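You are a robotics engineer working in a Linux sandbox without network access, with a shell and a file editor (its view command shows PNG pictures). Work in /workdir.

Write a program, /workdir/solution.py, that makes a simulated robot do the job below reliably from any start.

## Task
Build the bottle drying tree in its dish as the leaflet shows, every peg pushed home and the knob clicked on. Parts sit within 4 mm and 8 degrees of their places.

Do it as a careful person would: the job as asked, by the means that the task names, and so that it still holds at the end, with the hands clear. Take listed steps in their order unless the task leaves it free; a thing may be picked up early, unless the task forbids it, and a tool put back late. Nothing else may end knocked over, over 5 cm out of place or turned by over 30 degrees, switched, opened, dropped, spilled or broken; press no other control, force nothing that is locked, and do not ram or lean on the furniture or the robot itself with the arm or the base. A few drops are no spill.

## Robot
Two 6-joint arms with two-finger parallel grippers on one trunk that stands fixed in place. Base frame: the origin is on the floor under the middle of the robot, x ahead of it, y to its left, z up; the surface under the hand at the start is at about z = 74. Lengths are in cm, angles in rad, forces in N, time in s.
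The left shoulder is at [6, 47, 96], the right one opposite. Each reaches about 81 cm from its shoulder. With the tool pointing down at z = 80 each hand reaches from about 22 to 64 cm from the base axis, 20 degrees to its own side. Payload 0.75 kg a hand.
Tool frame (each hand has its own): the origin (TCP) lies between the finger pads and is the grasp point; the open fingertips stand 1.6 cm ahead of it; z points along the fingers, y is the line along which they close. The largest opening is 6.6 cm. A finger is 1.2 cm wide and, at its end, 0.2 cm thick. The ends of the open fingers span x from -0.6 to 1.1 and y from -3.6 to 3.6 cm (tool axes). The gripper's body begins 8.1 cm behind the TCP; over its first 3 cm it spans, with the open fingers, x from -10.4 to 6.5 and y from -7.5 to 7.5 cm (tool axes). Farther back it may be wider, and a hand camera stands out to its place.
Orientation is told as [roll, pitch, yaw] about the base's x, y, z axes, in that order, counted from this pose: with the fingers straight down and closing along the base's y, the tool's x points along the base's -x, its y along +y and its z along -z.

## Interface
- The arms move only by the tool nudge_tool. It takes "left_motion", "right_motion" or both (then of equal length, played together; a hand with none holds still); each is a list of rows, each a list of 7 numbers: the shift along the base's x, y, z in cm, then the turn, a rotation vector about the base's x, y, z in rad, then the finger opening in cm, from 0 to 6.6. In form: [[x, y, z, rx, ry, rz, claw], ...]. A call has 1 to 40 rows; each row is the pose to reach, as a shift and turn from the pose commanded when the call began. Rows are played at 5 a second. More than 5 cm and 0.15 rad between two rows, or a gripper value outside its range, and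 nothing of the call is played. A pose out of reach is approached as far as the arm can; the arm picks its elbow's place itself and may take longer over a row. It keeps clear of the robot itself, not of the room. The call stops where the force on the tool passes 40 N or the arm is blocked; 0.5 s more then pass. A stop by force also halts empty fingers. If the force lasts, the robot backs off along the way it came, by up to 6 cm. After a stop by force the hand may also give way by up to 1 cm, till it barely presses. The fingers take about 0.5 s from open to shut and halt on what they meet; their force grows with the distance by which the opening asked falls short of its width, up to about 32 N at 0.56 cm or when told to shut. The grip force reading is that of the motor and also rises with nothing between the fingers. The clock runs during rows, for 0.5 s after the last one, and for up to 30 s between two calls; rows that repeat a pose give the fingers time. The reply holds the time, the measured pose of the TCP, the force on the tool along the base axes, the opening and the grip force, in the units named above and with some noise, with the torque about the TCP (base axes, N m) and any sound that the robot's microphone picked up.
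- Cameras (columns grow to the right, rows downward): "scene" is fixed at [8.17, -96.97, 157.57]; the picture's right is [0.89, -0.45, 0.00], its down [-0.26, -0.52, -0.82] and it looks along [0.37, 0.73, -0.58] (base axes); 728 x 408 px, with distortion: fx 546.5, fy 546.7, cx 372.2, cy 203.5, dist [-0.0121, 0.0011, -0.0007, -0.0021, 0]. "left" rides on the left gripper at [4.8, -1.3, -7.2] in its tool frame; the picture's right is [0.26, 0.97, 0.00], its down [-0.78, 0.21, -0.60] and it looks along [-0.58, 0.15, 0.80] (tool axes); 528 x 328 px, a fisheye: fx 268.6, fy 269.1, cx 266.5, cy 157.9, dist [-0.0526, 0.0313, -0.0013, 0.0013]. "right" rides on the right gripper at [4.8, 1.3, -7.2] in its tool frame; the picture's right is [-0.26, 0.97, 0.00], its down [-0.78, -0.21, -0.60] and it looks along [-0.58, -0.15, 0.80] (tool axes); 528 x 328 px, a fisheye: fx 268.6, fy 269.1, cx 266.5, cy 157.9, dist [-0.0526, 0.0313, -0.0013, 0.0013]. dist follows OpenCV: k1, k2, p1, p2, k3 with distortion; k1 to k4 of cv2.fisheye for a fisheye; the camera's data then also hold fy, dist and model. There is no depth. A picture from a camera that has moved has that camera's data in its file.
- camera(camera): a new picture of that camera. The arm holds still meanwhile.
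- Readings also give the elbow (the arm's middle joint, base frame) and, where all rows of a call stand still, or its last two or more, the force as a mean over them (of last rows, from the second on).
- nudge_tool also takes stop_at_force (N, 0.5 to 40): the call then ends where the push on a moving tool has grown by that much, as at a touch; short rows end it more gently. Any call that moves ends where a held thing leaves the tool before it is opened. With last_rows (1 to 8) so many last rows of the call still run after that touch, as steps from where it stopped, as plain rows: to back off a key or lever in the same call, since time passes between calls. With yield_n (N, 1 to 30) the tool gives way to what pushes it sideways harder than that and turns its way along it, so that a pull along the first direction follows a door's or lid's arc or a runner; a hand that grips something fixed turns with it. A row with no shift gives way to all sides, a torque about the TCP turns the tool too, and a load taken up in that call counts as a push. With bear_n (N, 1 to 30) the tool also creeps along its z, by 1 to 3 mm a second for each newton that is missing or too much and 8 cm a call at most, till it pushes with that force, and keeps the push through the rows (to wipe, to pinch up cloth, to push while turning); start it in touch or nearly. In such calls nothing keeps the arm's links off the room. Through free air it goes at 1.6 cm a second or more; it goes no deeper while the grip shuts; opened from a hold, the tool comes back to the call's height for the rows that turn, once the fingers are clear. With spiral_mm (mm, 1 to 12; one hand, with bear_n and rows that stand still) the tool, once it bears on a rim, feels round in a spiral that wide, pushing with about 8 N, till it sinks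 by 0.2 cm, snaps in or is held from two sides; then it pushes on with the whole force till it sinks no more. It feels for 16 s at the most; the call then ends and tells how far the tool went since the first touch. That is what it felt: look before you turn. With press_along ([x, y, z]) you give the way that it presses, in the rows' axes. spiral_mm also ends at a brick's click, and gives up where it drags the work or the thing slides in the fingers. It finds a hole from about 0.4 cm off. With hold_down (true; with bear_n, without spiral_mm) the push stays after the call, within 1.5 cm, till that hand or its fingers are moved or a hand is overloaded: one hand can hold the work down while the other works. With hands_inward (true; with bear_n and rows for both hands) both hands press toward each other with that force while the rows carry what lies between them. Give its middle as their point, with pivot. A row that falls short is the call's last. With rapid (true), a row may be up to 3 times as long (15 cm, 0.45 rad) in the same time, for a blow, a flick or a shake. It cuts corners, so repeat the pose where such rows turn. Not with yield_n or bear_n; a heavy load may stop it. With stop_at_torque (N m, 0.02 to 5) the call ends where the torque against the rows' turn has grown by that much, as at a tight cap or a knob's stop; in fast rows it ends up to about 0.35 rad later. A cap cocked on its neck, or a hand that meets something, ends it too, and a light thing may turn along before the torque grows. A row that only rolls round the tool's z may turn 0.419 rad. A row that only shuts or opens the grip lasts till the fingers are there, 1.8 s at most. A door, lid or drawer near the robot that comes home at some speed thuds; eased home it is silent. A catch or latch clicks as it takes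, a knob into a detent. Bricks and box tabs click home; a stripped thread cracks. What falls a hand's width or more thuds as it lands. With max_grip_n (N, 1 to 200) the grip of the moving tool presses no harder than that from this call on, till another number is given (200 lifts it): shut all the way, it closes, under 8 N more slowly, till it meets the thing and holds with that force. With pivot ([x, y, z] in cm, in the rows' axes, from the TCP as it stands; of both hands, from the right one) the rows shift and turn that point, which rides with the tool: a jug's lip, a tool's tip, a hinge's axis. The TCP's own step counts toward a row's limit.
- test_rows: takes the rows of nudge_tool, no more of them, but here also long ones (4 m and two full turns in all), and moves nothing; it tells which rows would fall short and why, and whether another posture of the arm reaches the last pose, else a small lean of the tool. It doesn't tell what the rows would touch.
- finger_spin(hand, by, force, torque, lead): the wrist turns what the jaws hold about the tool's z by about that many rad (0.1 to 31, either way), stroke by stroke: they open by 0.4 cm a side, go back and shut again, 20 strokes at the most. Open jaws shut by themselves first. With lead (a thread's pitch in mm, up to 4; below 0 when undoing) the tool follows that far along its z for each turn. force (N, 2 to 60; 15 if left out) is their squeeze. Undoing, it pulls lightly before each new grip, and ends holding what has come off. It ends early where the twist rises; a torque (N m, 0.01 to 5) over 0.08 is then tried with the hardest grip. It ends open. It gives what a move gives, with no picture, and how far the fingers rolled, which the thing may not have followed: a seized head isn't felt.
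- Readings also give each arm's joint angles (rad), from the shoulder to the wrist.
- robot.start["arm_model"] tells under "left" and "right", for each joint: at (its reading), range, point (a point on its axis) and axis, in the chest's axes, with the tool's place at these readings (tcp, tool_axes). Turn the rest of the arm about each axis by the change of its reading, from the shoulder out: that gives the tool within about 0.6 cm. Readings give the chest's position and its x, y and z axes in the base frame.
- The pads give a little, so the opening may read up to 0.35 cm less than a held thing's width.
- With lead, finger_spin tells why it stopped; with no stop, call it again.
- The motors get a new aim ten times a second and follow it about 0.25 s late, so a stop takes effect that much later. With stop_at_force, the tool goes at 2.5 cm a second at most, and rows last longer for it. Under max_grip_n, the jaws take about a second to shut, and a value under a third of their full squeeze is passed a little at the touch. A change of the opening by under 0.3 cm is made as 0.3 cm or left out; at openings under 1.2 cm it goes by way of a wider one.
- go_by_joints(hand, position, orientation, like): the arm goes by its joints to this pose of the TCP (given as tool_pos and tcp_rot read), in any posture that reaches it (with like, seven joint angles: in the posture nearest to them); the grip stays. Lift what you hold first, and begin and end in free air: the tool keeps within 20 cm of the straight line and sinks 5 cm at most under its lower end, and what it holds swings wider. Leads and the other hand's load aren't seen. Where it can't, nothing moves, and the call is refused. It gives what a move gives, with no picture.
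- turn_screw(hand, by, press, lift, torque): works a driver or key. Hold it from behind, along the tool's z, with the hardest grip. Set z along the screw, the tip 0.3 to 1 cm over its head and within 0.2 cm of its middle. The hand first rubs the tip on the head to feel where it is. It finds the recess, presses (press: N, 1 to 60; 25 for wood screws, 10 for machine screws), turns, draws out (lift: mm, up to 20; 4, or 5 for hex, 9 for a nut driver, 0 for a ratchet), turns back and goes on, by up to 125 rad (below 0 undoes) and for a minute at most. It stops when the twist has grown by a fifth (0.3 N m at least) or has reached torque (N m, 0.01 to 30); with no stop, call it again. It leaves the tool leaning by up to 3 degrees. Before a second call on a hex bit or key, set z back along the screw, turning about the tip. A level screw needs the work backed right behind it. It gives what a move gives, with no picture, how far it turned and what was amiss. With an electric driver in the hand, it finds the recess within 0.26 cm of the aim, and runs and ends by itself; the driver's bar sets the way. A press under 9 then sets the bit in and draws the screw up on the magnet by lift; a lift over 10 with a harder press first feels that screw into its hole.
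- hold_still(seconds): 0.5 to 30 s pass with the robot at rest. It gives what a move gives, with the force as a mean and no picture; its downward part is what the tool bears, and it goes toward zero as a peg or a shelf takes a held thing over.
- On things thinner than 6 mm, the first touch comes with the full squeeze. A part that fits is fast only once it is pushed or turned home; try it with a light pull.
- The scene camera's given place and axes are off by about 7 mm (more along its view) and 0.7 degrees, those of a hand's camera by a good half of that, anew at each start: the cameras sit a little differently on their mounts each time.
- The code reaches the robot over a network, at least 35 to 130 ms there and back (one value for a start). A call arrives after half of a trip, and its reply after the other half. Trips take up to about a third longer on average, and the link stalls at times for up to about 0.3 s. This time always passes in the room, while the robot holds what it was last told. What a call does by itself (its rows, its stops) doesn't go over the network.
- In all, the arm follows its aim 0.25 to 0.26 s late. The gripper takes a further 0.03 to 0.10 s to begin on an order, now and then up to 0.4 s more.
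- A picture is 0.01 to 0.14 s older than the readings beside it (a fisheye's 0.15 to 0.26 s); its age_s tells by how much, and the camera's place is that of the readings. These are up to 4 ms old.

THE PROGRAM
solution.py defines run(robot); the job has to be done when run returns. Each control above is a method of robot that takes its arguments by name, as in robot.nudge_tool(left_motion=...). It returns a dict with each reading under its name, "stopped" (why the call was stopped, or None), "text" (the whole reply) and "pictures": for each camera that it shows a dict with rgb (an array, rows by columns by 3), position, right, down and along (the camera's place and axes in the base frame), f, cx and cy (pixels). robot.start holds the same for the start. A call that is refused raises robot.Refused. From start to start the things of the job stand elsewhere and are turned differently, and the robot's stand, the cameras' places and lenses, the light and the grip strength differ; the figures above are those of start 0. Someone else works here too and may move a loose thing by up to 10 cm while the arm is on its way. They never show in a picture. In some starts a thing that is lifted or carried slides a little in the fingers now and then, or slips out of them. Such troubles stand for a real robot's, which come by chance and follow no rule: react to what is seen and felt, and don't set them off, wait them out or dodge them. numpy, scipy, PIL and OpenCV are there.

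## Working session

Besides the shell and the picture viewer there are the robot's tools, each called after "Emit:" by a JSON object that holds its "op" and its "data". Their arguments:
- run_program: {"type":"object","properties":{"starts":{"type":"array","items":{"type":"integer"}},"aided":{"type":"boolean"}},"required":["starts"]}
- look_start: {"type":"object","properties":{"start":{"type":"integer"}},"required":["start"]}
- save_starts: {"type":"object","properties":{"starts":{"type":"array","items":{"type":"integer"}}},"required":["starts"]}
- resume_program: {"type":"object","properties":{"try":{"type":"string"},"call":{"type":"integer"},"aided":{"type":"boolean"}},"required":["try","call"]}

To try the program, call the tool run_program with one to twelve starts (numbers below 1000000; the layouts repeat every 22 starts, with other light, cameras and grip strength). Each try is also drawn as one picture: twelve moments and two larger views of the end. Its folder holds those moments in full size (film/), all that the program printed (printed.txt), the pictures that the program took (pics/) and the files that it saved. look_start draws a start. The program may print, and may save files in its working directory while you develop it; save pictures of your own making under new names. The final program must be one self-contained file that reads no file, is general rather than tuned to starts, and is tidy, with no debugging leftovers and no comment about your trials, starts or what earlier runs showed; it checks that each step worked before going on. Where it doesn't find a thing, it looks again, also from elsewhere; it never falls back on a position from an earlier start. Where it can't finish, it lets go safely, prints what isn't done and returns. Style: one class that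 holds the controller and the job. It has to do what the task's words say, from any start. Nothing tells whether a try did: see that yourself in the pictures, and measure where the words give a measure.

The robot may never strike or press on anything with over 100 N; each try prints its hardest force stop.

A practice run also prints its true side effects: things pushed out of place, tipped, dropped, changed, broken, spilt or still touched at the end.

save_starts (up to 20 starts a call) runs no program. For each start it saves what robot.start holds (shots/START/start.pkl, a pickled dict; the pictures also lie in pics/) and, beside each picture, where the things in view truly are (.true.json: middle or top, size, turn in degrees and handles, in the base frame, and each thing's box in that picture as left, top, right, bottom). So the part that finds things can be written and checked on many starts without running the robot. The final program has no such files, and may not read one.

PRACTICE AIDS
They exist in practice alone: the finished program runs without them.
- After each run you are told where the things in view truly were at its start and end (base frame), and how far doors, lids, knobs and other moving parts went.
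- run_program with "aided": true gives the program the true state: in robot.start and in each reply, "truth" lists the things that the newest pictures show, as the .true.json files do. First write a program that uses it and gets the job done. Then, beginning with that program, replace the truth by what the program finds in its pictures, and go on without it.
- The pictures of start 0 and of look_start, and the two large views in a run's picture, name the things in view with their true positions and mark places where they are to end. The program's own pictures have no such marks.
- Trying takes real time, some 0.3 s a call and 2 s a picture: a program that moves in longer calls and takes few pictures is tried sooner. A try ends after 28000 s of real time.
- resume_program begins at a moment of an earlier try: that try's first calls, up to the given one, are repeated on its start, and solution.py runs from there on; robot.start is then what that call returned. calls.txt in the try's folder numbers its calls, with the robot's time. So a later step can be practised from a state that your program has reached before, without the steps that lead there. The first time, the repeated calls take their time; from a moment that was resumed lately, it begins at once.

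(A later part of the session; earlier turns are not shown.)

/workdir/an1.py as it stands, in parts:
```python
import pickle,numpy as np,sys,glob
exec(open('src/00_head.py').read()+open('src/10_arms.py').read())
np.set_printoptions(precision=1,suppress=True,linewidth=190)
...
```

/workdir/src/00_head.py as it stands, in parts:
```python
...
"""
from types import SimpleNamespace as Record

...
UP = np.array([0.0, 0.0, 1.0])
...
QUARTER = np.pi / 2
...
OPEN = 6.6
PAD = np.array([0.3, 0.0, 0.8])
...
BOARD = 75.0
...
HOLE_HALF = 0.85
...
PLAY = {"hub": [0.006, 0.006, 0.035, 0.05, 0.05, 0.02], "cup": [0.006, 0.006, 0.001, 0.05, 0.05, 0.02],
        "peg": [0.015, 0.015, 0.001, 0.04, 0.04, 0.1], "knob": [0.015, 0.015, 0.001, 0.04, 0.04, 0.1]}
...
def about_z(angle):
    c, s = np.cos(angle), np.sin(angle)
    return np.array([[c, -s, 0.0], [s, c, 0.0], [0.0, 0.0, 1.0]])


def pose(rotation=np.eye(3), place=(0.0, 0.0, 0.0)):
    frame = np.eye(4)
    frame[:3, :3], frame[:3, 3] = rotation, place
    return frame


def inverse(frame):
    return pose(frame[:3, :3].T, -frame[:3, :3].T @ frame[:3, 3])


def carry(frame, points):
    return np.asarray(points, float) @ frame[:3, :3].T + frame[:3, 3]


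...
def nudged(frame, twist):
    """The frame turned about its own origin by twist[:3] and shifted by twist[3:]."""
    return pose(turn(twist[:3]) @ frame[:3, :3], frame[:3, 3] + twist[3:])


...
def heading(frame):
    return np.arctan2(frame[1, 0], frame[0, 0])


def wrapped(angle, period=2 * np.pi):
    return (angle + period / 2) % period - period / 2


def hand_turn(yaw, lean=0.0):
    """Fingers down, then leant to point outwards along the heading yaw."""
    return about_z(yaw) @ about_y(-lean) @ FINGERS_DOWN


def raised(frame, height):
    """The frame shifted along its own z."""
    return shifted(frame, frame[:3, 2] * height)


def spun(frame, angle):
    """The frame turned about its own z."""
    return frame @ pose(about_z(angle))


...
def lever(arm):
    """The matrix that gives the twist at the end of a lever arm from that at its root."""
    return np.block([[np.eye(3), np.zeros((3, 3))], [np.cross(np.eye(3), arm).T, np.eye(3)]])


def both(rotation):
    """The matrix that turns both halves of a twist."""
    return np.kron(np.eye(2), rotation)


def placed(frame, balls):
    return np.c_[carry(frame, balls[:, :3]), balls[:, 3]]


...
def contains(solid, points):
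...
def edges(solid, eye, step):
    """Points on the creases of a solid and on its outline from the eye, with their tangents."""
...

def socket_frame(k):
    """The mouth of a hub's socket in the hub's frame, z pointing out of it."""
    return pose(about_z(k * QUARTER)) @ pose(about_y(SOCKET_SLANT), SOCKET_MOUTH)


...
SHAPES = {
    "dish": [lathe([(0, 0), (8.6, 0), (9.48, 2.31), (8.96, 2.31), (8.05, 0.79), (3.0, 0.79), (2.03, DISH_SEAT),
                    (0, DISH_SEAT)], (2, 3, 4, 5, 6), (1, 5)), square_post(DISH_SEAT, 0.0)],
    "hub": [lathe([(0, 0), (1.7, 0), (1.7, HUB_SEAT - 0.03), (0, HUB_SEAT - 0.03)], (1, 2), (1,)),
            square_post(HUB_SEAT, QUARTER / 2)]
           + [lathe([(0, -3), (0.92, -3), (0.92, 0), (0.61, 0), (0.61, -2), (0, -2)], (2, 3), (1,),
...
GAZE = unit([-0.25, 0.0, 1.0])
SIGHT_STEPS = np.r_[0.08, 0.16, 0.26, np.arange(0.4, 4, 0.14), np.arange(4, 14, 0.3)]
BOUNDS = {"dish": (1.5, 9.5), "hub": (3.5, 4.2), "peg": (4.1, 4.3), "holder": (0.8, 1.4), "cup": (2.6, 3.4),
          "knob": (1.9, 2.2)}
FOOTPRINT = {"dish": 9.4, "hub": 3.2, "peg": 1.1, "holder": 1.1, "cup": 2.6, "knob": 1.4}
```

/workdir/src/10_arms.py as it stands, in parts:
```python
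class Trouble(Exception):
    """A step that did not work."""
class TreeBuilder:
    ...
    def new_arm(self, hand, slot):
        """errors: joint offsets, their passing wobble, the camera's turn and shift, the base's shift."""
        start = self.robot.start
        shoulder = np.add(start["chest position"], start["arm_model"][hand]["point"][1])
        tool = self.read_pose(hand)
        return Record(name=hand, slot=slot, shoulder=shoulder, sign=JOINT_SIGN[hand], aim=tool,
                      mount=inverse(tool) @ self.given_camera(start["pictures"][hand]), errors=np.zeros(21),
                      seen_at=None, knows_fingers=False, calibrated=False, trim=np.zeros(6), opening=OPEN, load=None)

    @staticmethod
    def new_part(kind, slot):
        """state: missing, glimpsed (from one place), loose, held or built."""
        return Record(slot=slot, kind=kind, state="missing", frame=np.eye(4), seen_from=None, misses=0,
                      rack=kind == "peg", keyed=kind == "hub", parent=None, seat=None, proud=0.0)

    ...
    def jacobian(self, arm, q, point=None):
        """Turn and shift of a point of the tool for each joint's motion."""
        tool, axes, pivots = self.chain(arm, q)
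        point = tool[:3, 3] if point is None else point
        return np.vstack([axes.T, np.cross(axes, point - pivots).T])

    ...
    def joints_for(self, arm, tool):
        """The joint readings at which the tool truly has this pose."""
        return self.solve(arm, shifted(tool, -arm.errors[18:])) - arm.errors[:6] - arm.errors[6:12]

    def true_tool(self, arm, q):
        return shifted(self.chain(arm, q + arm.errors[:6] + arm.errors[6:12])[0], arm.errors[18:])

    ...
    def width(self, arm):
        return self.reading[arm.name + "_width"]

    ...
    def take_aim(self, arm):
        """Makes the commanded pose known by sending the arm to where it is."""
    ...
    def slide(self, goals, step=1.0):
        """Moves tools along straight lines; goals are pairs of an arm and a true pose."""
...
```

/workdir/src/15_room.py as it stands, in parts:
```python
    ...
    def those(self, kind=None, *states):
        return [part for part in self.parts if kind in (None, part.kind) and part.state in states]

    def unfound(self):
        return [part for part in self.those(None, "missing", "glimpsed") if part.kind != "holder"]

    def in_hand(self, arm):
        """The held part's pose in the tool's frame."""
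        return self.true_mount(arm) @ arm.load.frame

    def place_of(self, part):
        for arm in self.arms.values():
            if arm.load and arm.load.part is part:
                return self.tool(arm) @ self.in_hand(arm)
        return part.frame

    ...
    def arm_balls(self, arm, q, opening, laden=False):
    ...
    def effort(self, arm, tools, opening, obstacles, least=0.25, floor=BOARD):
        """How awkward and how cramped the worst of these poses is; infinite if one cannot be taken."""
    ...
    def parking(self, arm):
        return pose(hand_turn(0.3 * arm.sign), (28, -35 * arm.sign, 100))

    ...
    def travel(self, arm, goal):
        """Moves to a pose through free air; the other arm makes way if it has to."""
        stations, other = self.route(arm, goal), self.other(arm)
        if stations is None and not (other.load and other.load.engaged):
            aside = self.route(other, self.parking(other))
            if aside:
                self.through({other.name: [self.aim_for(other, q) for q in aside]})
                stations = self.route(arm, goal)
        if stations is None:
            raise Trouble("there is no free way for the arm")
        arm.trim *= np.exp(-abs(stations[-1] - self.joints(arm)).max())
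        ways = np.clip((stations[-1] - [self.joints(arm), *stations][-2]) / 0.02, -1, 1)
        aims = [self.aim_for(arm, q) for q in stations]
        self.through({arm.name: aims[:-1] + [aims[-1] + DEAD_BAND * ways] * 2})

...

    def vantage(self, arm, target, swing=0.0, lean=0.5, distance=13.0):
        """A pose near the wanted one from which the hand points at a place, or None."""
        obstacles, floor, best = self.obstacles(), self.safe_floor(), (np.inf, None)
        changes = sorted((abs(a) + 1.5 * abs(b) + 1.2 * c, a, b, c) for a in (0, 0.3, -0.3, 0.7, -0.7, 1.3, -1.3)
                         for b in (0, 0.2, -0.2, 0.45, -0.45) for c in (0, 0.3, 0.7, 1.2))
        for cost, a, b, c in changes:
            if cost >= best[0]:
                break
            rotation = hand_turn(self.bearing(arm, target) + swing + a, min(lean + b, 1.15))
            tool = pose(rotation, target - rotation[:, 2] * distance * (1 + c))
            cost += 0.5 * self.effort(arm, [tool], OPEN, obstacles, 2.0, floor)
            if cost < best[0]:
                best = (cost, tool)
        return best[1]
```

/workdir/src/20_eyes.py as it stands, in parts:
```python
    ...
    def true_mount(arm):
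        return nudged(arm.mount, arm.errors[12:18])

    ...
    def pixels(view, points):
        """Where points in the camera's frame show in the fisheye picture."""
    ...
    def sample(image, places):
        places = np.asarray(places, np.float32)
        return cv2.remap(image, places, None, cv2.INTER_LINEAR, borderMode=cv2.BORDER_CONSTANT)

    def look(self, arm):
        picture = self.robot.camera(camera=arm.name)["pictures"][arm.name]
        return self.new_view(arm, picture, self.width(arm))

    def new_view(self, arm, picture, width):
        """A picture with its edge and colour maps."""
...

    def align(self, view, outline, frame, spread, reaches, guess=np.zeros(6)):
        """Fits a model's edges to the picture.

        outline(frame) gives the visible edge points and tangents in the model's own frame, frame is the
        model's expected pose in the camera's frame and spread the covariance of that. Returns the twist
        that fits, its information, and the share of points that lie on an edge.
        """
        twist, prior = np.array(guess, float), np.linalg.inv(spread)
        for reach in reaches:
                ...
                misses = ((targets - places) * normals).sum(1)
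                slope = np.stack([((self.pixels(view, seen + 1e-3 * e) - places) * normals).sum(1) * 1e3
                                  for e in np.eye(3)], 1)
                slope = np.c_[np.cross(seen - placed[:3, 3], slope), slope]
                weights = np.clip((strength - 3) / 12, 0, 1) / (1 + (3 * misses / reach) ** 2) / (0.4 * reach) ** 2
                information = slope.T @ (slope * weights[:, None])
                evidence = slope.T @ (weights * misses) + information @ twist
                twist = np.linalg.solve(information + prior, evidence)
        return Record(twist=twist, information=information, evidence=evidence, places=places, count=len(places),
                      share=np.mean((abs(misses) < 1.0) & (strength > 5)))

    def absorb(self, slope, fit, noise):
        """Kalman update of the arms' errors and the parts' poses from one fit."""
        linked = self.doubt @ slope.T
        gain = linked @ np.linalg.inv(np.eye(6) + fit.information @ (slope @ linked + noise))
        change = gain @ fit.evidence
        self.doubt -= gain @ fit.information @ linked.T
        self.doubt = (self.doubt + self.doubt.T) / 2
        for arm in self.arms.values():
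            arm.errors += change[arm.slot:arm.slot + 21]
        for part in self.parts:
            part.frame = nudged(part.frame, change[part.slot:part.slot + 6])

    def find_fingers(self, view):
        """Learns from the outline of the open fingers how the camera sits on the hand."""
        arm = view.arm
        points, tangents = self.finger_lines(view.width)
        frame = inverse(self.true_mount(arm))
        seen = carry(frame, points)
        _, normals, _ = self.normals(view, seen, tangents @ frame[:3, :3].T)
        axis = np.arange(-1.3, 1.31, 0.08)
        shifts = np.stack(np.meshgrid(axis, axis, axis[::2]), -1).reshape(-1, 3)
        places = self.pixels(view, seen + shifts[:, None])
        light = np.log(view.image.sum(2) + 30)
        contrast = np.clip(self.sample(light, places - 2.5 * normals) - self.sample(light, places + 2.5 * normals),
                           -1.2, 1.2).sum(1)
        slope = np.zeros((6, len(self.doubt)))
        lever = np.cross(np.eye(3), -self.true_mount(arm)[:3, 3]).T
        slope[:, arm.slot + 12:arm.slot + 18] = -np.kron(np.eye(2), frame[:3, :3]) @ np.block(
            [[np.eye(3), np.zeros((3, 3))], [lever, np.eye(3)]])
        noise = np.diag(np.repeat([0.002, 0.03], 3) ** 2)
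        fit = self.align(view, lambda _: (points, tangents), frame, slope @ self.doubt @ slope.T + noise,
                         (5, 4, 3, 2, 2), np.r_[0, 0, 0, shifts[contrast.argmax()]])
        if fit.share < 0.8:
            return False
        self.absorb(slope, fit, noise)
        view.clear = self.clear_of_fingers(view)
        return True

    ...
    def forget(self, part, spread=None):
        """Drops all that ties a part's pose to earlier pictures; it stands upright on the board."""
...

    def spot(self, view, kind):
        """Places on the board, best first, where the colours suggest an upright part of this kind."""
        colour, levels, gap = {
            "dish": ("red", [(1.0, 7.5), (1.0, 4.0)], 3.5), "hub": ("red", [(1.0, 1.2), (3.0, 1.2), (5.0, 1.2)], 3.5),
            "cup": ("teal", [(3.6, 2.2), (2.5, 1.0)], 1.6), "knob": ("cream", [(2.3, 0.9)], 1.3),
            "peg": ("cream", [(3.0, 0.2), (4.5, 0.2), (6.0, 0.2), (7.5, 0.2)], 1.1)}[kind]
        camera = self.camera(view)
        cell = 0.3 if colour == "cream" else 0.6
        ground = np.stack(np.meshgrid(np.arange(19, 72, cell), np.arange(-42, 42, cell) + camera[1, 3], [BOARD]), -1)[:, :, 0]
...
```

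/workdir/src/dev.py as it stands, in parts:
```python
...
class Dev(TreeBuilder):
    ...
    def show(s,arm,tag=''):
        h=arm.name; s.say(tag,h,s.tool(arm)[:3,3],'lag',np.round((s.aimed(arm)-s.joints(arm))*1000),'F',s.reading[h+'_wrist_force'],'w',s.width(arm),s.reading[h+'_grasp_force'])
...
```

```bash
cd /workdir && cat > /tmp/ed2.py <<'EOF'
def sub(s, a, b):
    assert s.count(a) == 1, (s.count(a), a)
    return s.replace(a, b)
s = open('old/src1/20_eyes.py').read()
s = sub(s, '''        lever = np.cross(np.eye(3), -self.true_mount(arm)[:3, 3]).T
        slope[:, arm.slot + 12:arm.slot + 18] = -np.kron(np.eye(2), frame[:3, :3]) @ np.block(
            [[np.eye(3), np.zeros((3, 3))], [lever, np.eye(3)]])
''', '''        slope[:, arm.slot + 12:arm.slot + 18] = -both(frame[:3, :3]) @ lever(-self.true_mount(arm)[:3, 3])
''')
a = s.index('    def align('); b = s.index('    def absorb(')
s = s[:a] + s[a:b].replace('placed', 'trial') + s[b:]
spot = s[s.index('    def spot('):]
s = s[:s.index('    def new_part(')] + '''    def forget(self, part):
        """Drops all that ties a part's pose to earlier pictures; it stands upright on the board."""
        lean = 0.02 if part.kind == "peg" else 0.003
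        own = slice(part.slot, part.slot + 6)
        self.doubt[own] = 0
        self.doubt[:, own] = 0
        self.doubt[own, own] = np.diag(np.square([lean, lean, 0.001, 0, 0, 0.03]))
        self.loosen(part, 3.0, 1.0)

    def loosen(self, part, shift, yaw):
        """Allows for a loose part having been moved; what is built on the dish goes along with it."""
        own = part.slot + np.arange(2, 5)
        self.doubt[own, own] += np.square([yaw * part.keyed, shift, shift])
        if part is self.dish:
            for member in self.built:
                self.attach(member, member.parent, raised(member.seat, member.proud), PLAY[member.kind])

    def attach(self, part, parent, seat, play):
        """Ties a part's pose to that of another, but for some play about and along its own axes."""
        part.frame = parent.frame @ seat
        link, axes = lever(part.frame[:3, 3] - parent.frame[:3, 3]), both(part.frame[:3, :3])
        own, theirs = slice(part.slot, part.slot + 6), slice(parent.slot, parent.slot + 6)
        self.doubt[own] = link @ self.doubt[theirs]
        self.doubt[:, own] = self.doubt[:, theirs] @ link.T
        self.doubt[own, own] += axes @ np.diag(np.square(play)) @ axes.T

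    @staticmethod
    def solids(part):
        return SHAPES[part.kind][:None if part.keyed else 1] + SHAPES["holder"] * part.rack

    def outliner(self, view, part, solids=None):
        """The function that gives the visible edges of a part's solids for a pose in the camera's frame."""
        to_camera, other = inverse(self.camera(view)), self.other(view.arm)
        blockers = [(blocker, to_camera @ self.place_of(blocker))
                    for blocker in self.those(None, "loose", "held", "built") if blocker is not part]
        balls = placed(to_camera, self.arm_balls(other, self.joints(other), self.width(other)))

        def outline(frame):
            eye = inverse(frame)[:3, 3]
            step = np.clip(np.linalg.norm(eye - UP * BOUNDS[part.kind][0]) / 100, 0.1, 0.3)
            points, tangents = map(np.vstack, zip(*(edges(solid, eye, step) for solid in solids or self.solids(part))))
            seen = carry(frame, points)
            ranges = np.linalg.norm(seen, axis=1)[:, None]
            rays = seen / ranges
            places, _, stretch = self.normals(view, seen, tangents @ frame[:3, :3].T)
            shown = (self.sample(view.clear, places[None])[0] > 0.99) & (stretch * ranges[:, 0] > 60)
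            ahead = rays @ balls[:, :3].T
            shown &= ~((ahead > 0) & (ahead < ranges)
                       & ((balls[:, :3] ** 2).sum(1) - ahead ** 2 < balls[:, 3] ** 2)).any(1)
            for blocker, place in [(part, frame)] + blockers:
                height, radius = BOUNDS[blocker.kind]
                near = np.flatnonzero(shown & (np.linalg.norm(np.cross(rays, carry(place, UP * height)), axis=1) < radius))
                if len(near):
                    sight = carry(inverse(place), seen[near, None] - rays[near, None] * SIGHT_STEPS[:, None])
                    for solid in self.solids(blocker):
                        shown[near] &= ~contains(solid, sight).any(1)
            return points[shown], tangents[shown]

        return outline

    def sweep(self, view, outline, frame, spread, turns, scope=np.inf):
        """The twist, out of these turns with shifts across the picture, that fits best, and its merit."""
        distance = np.linalg.norm(frame[:3, 3])
        across = np.linalg.svd(frame[None, :3, 3])[2][1:]
        flat = across @ spread[3:, 3:] @ across.T + np.eye(2) * (distance / 270) ** 2
        limit = min(3.2 * np.sqrt(np.linalg.eigvalsh(flat)[1]), distance / 5, scope)
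        axis = np.arange(0, limit, max(distance / 200, limit / 22))
        grid = np.stack(np.meshgrid(*[np.r_[-axis[:0:-1], axis]] * 2), -1).reshape(-1, 2)
        surprise = (grid @ np.linalg.inv(flat) * grid).sum(1)
        shifts, surprise = grid[surprise < 12] @ across, surprise[surprise < 12]
        slant, best = view.slant * view.clear[..., None], (np.zeros(6), -np.inf)
        for twist in turns:
            trial = nudged(frame, twist)
            points, tangents = outline(trial)
            if len(points) < 12:
                continue
            seen = carry(trial, points)
            places, normals, _ = self.normals(view, seen, tangents @ trial[:3, :3].T)
            middle = seen.mean(0)
            moved = places + (self.pixels(view, middle + shifts) - self.pixels(view, middle))[:, None]
            wanted = np.c_[normals[:, 0] ** 2 - normals[:, 1] ** 2, 2 * normals[:, 0] * normals[:, 1]]
            merit = (self.sample(slant, moved) * wanted).sum(2).mean(1) - 0.004 * surprise
            if merit.max() > best[1]:
                best = (twist + np.r_[0, 0, 0, shifts[merit.argmax()]], merit.max())
        return best

    def fit_part(self, view, part, scope=np.inf):
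        """Fits a standing or built part near where it is expected. None if too little of it would show."""
        arm, camera = view.arm, self.camera(view)
        frame, outline = inverse(camera) @ part.frame, self.outliner(view, part)
        if len(outline(frame)[0]) < 30:
            return None
        origin, tool = part.frame[:3, 3], self.true_tool(arm, view.q)
        joints = self.jacobian(arm, view.q + arm.errors[:6], origin)
        slope = np.zeros((6, len(self.doubt)))
        slope[:, arm.slot:arm.slot + 18] = -np.hstack([joints, joints, lever(origin - camera[:3, 3]) @ both(tool[:3, :3])])
        slope[3:, arm.slot + 18:arm.slot + 21] = -np.eye(3)
        slope[:, part.slot:part.slot + 6] = np.eye(6)
        slope = both(camera[:3, :3].T) @ slope
        noise = np.diag(np.repeat([0.004, 0.001 * np.linalg.norm(frame[:3, 3])], 3) ** 2)
        noise[3:, 3:] += 0.005 ** 2 * np.outer(frame[:3, 3], frame[:3, 3])
        spread = slope @ self.doubt @ slope.T + noise
        spins = fan(np.sqrt(frame[:3, 2] @ spread[:3, :3] @ frame[:3, 2]) * (part.kind == "hub"), 0.11)
        guess, _ = self.sweep(view, outline, frame, spread, np.outer(spins, np.r_[frame[:3, 2], 0, 0, 0]), scope)
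        fit = self.align(view, outline, frame, spread, (5, 3.5, 2.5, 2, 2), guess)
        if fit:
            fit.slope, fit.noise = slope, noise
        return fit

    def track(self, view, part):
        """Updates a part's pose, and the arm's calibration, from a picture. False if it doesn't show."""
        fit = self.fit_part(view, part)
        if not fit or fit.count < 30:
            return False
        if fit.share < 0.55 or fit.surprise > 40:
            part.misses += fit.count > 60 and fit.share < 0.45
            return False
        self.absorb(fit.slope, fit, fit.noise)
        part.misses = 0
        return True

    def track_load(self, view):
        """Fits the held part; between the pads it can only shift along them and turn about their normal."""
        load, to_camera = view.arm.load, inverse(self.true_mount(view.arm))
        slope = lever(load.taken[:3, 3] - carry(to_camera, PAD)) @ both(to_camera[:3, :3])
        outline = self.outliner(view, load.part)
        for slack in (0.1, 0.35, 0.9):
            spread = slope @ np.diag(np.square([0.015, slack / 5, 0.03, slack, 0.08, slack])) @ slope.T
            guess, _ = self.sweep(view, outline, load.taken, spread, np.outer(fan(slack / 5, 0.07), slope[:, 1]))
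            fit = self.align(view, outline, load.taken, spread, (6, 4, 3, 2, 2), guess)
            if fit and fit.share > 0.6 and fit.surprise < 16:
                load.frame = nudged(load.taken, fit.twist)
                if slack > 0.1:
                    load.taken = load.frame
                return True
        return False

    def key_spin(self, view, frame, outline):
        """By how much a square, in a frame as the camera sees it, is spun about its axis; None if it doesn't show."""
        turns = np.outer(np.arange(-QUARTER / 2, QUARTER / 2, 0.03), np.r_[frame[:3, 2], 0, 0, 0])
        twist, merit = self.sweep(view, outline, frame, np.eye(6) * 0.03 ** 2, turns)
        return twist[:3] @ frame[:3, 2] if merit > 0.1 else None

''' + spot
s = sub(s, '''        return Record(twist=twist, information=information, evidence=evidence, places=places, count=len(places),
                      share=np.mean((abs(misses) < 1.0) & (strength > 5)))''', '''        return Record(twist=twist, information=information, evidence=evidence, places=places, count=len(places),
                      share=np.mean((abs(misses) < 1.0) & (strength > 5)), surprise=twist @ prior @ twist)''')
open('src/20_eyes.py', 'w').write(s)
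s = open('src/00_head.py').read()
s = sub(s, 'def placed(', '''def fan(doubt, step):
    """Angles to either side that cover a doubt."""
    angles = np.arange(0, min(3 * doubt, 0.8) + 1e-6, step)
    return np.r_[-angles[:0:-1], angles]


def placed(''')
s = sub(s, 'def socket_frame(', '''def hole_edges(_):
    """Points round the square hole in a cup's underside, with their tangents."""
    side = np.c_[np.full(12, HOLE_HALF), np.linspace(-0.7, 0.7, 12), np.zeros(12)]
    spins = [about_z(k * QUARTER) for k in range(4)]
    return np.vstack([side @ spin.T for spin in spins]), np.repeat([spin[:, 1] for spin in spins], 12, axis=0)


def socket_frame(''')
open('src/00_head.py', 'w').write(s)
s = open('src/10_arms.py').read()
s = sub(s, 'seen_at=None, knows_fingers=False, calibrated=False, trim=np.zeros(6), opening=OPEN, load=None)', 'seen_at=None, knows_fingers=False, calibrated=False, trim=np.zeros(6), opening=OPEN,\n                      load=None, way_out=None)')
open('src/10_arms.py', 'w').write(s)
s = open('src/15_room.py').read()
s = sub(s, 'not (other.load and other.load.engaged)', 'other.way_out is None')
s = sub(s, 'target - rotation[:, 2] * distance * (1 + c)', 'target - rotation @ GAZE * distance * (1 + c)')
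s = sub(s, 'def vantage(self, arm, target, swing=0.0, lean=0.5, distance=13.0):', 'def vantage(self, arm, target, swing, lean, distance):')
s = sub(s, 'from which the hand points at a place', "from which the hand's camera sees a place")
open('src/15_room.py', 'w').write(s)
EOF
python3 /tmp/ed2.py
cat > src/25_survey.py <<'EOF'

    # ---------------------------------------------------------------- finding the parts

    def watch(self, arm):
        """Takes a picture and updates all that it shows; the view's "found" lists the parts that it confirms."""
        view = self.look(arm)
        if not arm.knows_fingers and view.width > 5:
            arm.knows_fingers = self.find_fingers(view)
        view.found = [arm.load.part] if arm.load and self.track_load(view) else []
        eye = self.camera(view)[:3, 3]
        near = [(np.linalg.norm(part.frame[:3, 3] - eye), part) for part in self.those(None, "glimpsed", "loose", "built")]
        for distance, part in sorted(near, key=lambda entry: entry[0] / BOUNDS[entry[1].kind][1]):
            if part.kind == "holder" or distance > 30 + 2 * FOOTPRINT[part.kind] and part.state != "glimpsed":
                continue
            if self.track(view, part):
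                view.found.append(part)
                if part.state == "glimpsed" and np.linalg.norm(eye - part.seen_from) > 4:
                    self.confirm(part)
            elif part.misses >= 2 and part.state != "built":
                part.state = "missing"
        self.discover(view)
        return view

    def confirm(self, part):
        """Takes a part as found; the leaflet stands behind all parts."""
        part.state = "loose"
        self.leaflet_foot = max(self.leaflet_foot, part.frame[0, 3] + (8.5 if part.rack else FOOTPRINT[part.kind]))

    def vacant(self, kind, place, margin, skip=None):
        return all(np.linalg.norm(part.frame[:2, 3] - place[:2]) > FOOTPRINT[kind] + FOOTPRINT[part.kind] + margin
                   for part in self.those(None, "glimpsed", "loose")
                   if part is not skip and (kind, part.kind) != ("peg", "holder"))

    def discover(self, view):
        """Looks for missing parts in a picture."""
        for kind in ("dish", "peg", "hub", "cup", "knob") if view.arm.calibrated else ("dish",):
            for place in self.spot(view, kind)[:10] if self.those(kind, "missing") else ():
                missing = self.those(kind, "missing")
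                if missing and self.vacant(kind, place, -1.0):
                    self.try_place(view, min(missing, key=lambda part: np.linalg.norm(part.frame[:3, 3] - place)), place)

    def try_place(self, view, part, place):
        """Takes a missing part as glimpsed if its edges show near a place."""
        before = part.frame
        part.frame = pose(about_z(heading(before)), place)
        part.keyed = part.kind == "hub" or part is self.dish and bool(self.built)
        self.forget(part)
        fit = self.fit_part(view, part, 1.2 + FOOTPRINT[part.kind] / 4)
        if fit and fit.count >= 30 and fit.share > 0.62 and fit.surprise < 20:
            place = (self.camera(view) @ nudged(inverse(self.camera(view)) @ part.frame, fit.twist))[:3, 3]
            if self.vacant(part.kind, place, -0.5):
                self.absorb(fit.slope, fit, fit.noise * 16)
                self.loosen(part, 0.1, 1.0)
                part.state, part.misses, part.seen_from = "glimpsed", 0, self.camera(view)[:3, 3]
                return
        part.frame = before
        self.loosen(part, 0, 0)

    def inspect(self, arm, target, swing=0.0, lean=0.3, distance=14.0):
        """Goes and looks at a place. None if the arm cannot get to a vantage."""
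        tool = self.vantage(arm, np.asarray(target, float), swing * arm.sign, lean, distance)
        if tool is None:
            return None
        if not arm.load:
            arm.opening = OPEN
        try:
            self.travel(arm, tool)
        except Trouble:
            return None
        return self.watch(arm)

    def expect(self, arm, parts):
        """Looks from where the arm is and makes sure that one of these parts is in its place."""
        root = self.dish if parts[0].state == "built" else parts[0]
        for _ in range(2):
            if any(part in parts for part in self.watch(arm).found):
                return
            self.loosen(root, 0.8, 0.3)
        root.state = "missing"
        raise Trouble(f"the {parts[0].kind} is not where it was")

    def calibrate(self, arm):
        """Learns an arm's errors by looking at the dish from several sides."""
        self.travel(self.other(arm), self.parking(self.other(arm)))
        sightings = 0
        for k, (swing, lean, distance) in enumerate(CIRCUIT * 3):
            target = DISH_GUESSES[k % len(DISH_GUESSES)] if self.dish.state == "missing" else self.dish.frame[:2, 3]
            view = self.inspect(arm, [*target, BOARD + 2], swing, lean, distance)
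            sightings += bool(view and self.dish in view.found)
            arm.calibrated = sightings >= 2
            if sightings >= 3 and arm.knows_fingers:
                return
        raise Trouble("the dish is not to be seen")

    def nearest_arm(self, place):
        return min(self.arms.values(), key=lambda arm: np.linalg.norm(place[:2] - arm.shoulder[:2]) + 15 * bool(arm.load))

    def search(self):
        """Looks over the board, first where missing parts were last, until every part is found."""
        spots = [np.array([x, y, BOARD + 3]) for x, y in BOARD_SPOTS]
        for k in range(3 * len(spots)):
            glimpsed = self.those(None, "glimpsed")
            last = [part.frame[:3, 3] for part in self.unfound() if part.seen_from is not None]
            if glimpsed:
                target = glimpsed[0].frame[:3, 3] + 3 * UP
                glimpsed[0].misses += 1
            elif self.unfound() and spots:
                target = spots.pop(cdist(spots, last).min(1).argmin() if last else 0)
            else:
                return
            self.inspect(self.nearest_arm(target), target, (0, 0.5, -0.4)[k % 3], 0.3, 14 if glimpsed else 19)
            if glimpsed and glimpsed[0].state == "glimpsed" and glimpsed[0].misses >= 2:
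                glimpsed[0].state = "missing"

    def survey(self):
        for arm in self.arms.values():
            view = self.new_view(arm, self.robot.start["pictures"][arm.name], self.width(arm))
            arm.knows_fingers = self.find_fingers(view)
            self.take_aim(arm)

    def key_dish(self):
        """Finds which way the dish's post faces; two views have to agree."""
        dish, earlier = self.dish, []
        for swing in (0.0, 0.6, -0.5, 0.3, -0.9, 0.9):
            view = self.inspect(self.nearest_arm(dish.frame[:3, 3]), dish.frame[:3, 3] + 3 * UP, swing, 0.1, 8)
            if not view or dish not in view.found:
                continue
            spin = self.key_spin(view, inverse(self.camera(view)) @ dish.frame, self.outliner(view, dish, SHAPES["dish"][1:]))
            if spin is None:
                continue
            if any(abs(wrapped(spin - other, QUARTER)) < 0.1 for other in earlier):
                dish.frame, dish.keyed = spun(dish.frame, spin), True
                self.loosen(dish, 0, 0.06)
                self.track(view, dish)
                return
            earlier.append(spin)
        raise Trouble("the dish's post is not to be made out")

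    def showings(self, arm):
        """Pairs of poses, best first, in which one hand shows the cup's underside to the other's camera."""
        other, obstacles, found = self.other(arm), self.obstacles(), []
        for place, yaw, lean in product(SHOW_PLACES, (1.0, 1.4), (1.2, 1.5)):
            rotation = hand_turn(yaw * arm.sign, lean)
            tool = pose(rotation, place - rotation @ self.in_hand(arm)[:3, 3])
            cost = self.effort(arm, [tool], 0, obstacles, 4.5)
            if cost == np.inf:
                continue
            shown = np.vstack([obstacles, self.arm_balls(arm, self.joints_for(arm, tool), 1, True)])
            for its_yaw, its_lean in product((1.2, 1.6), (0.9, 1.2, 1.5)):
                rotation = hand_turn(its_yaw * other.sign, its_lean)
                eye = pose(rotation, place - rotation @ [-4, 0, 5])
                slant = np.arccos((eye @ other.mount)[:3, 2] @ (tool @ self.in_hand(arm))[:3, 2])
                found.append((cost + self.effort(other, [eye], OPEN, shown, 1.5) + 4 * slant ** 2, tool, eye))
        return [entry[1:] for entry in sorted(found, key=lambda entry: entry[0]) if entry[0] < np.inf]

    def key_cup(self, arm):
        """Finds which way the square hole under the held cup faces; two views have to agree."""
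        other, cup, earlier = self.other(arm), arm.load.part, []
        other.opening = OPEN
        for tool, eye in self.showings(arm)[:5]:
            if earlier:
                self.slide([(other, raised(self.tool(other), -3))])
            self.travel(arm, tool)
            self.watch(arm)
            self.travel(other, eye)
            view = self.look(other)
            frame, outline = inverse(self.camera(view)) @ self.place_of(cup), self.outliner(view, cup)
            spread = np.diag(np.repeat([0.03, 0.6], 3) ** 2)
            guess, _ = self.sweep(view, outline, frame, spread, np.zeros((1, 6)))
            fit = self.align(view, outline, frame, spread, (5, 3.5, 2.5, 2, 2), guess)
            spin = self.key_spin(view, nudged(frame, fit.twist), hole_edges) if fit and fit.share > 0.4 else None
            agreeing = [other for other in earlier if None not in (spin, other) and abs(wrapped(spin - other, QUARTER)) < 0.15]
            if agreeing:
                spin -= wrapped(spin - agreeing[0], QUARTER) / 2
                arm.load.frame, arm.load.taken = spun(arm.load.frame, spin), spun(arm.load.taken, spin)
                cup.keyed = True
                self.travel(other, self.parking(other))
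                return
            earlier.append(spin)
        raise Trouble("the hole under the cup is not to be made out")
EOF
python3 - <<'EOF'
s=open('/workdir/src/00_head.py').read()
s=s.replace('from types import','from itertools import product\nfrom types import')
s+='''CIRCUIT = ((0.0, 0.2, 21), (0.8, 0.4, 16), (-0.6, 0.5, 14), (0.2, 0.0, 12))
DISH_GUESSES = ((46, 0), (38, 8), (38, -8), (54, 8), (54, -8))
BOARD_SPOTS = ((45, -30), (45, 30), (30, -14), (30, 14), (54, -16), (54, 16), (28, 0), (32, -34), (32, 34),
               (56, -36), (56, 36), (42, -14), (42, 14), (60, 0), (22, -20), (22, 20), (44, -44), (44, 44))
SHOW_PLACES = np.array(list(product((30, 37), (-8, 0, 8), (104, 110))), float)
'''
open('/workdir/src/00_head.py','w').write(s)
EOF
```

```text
(no output)
```

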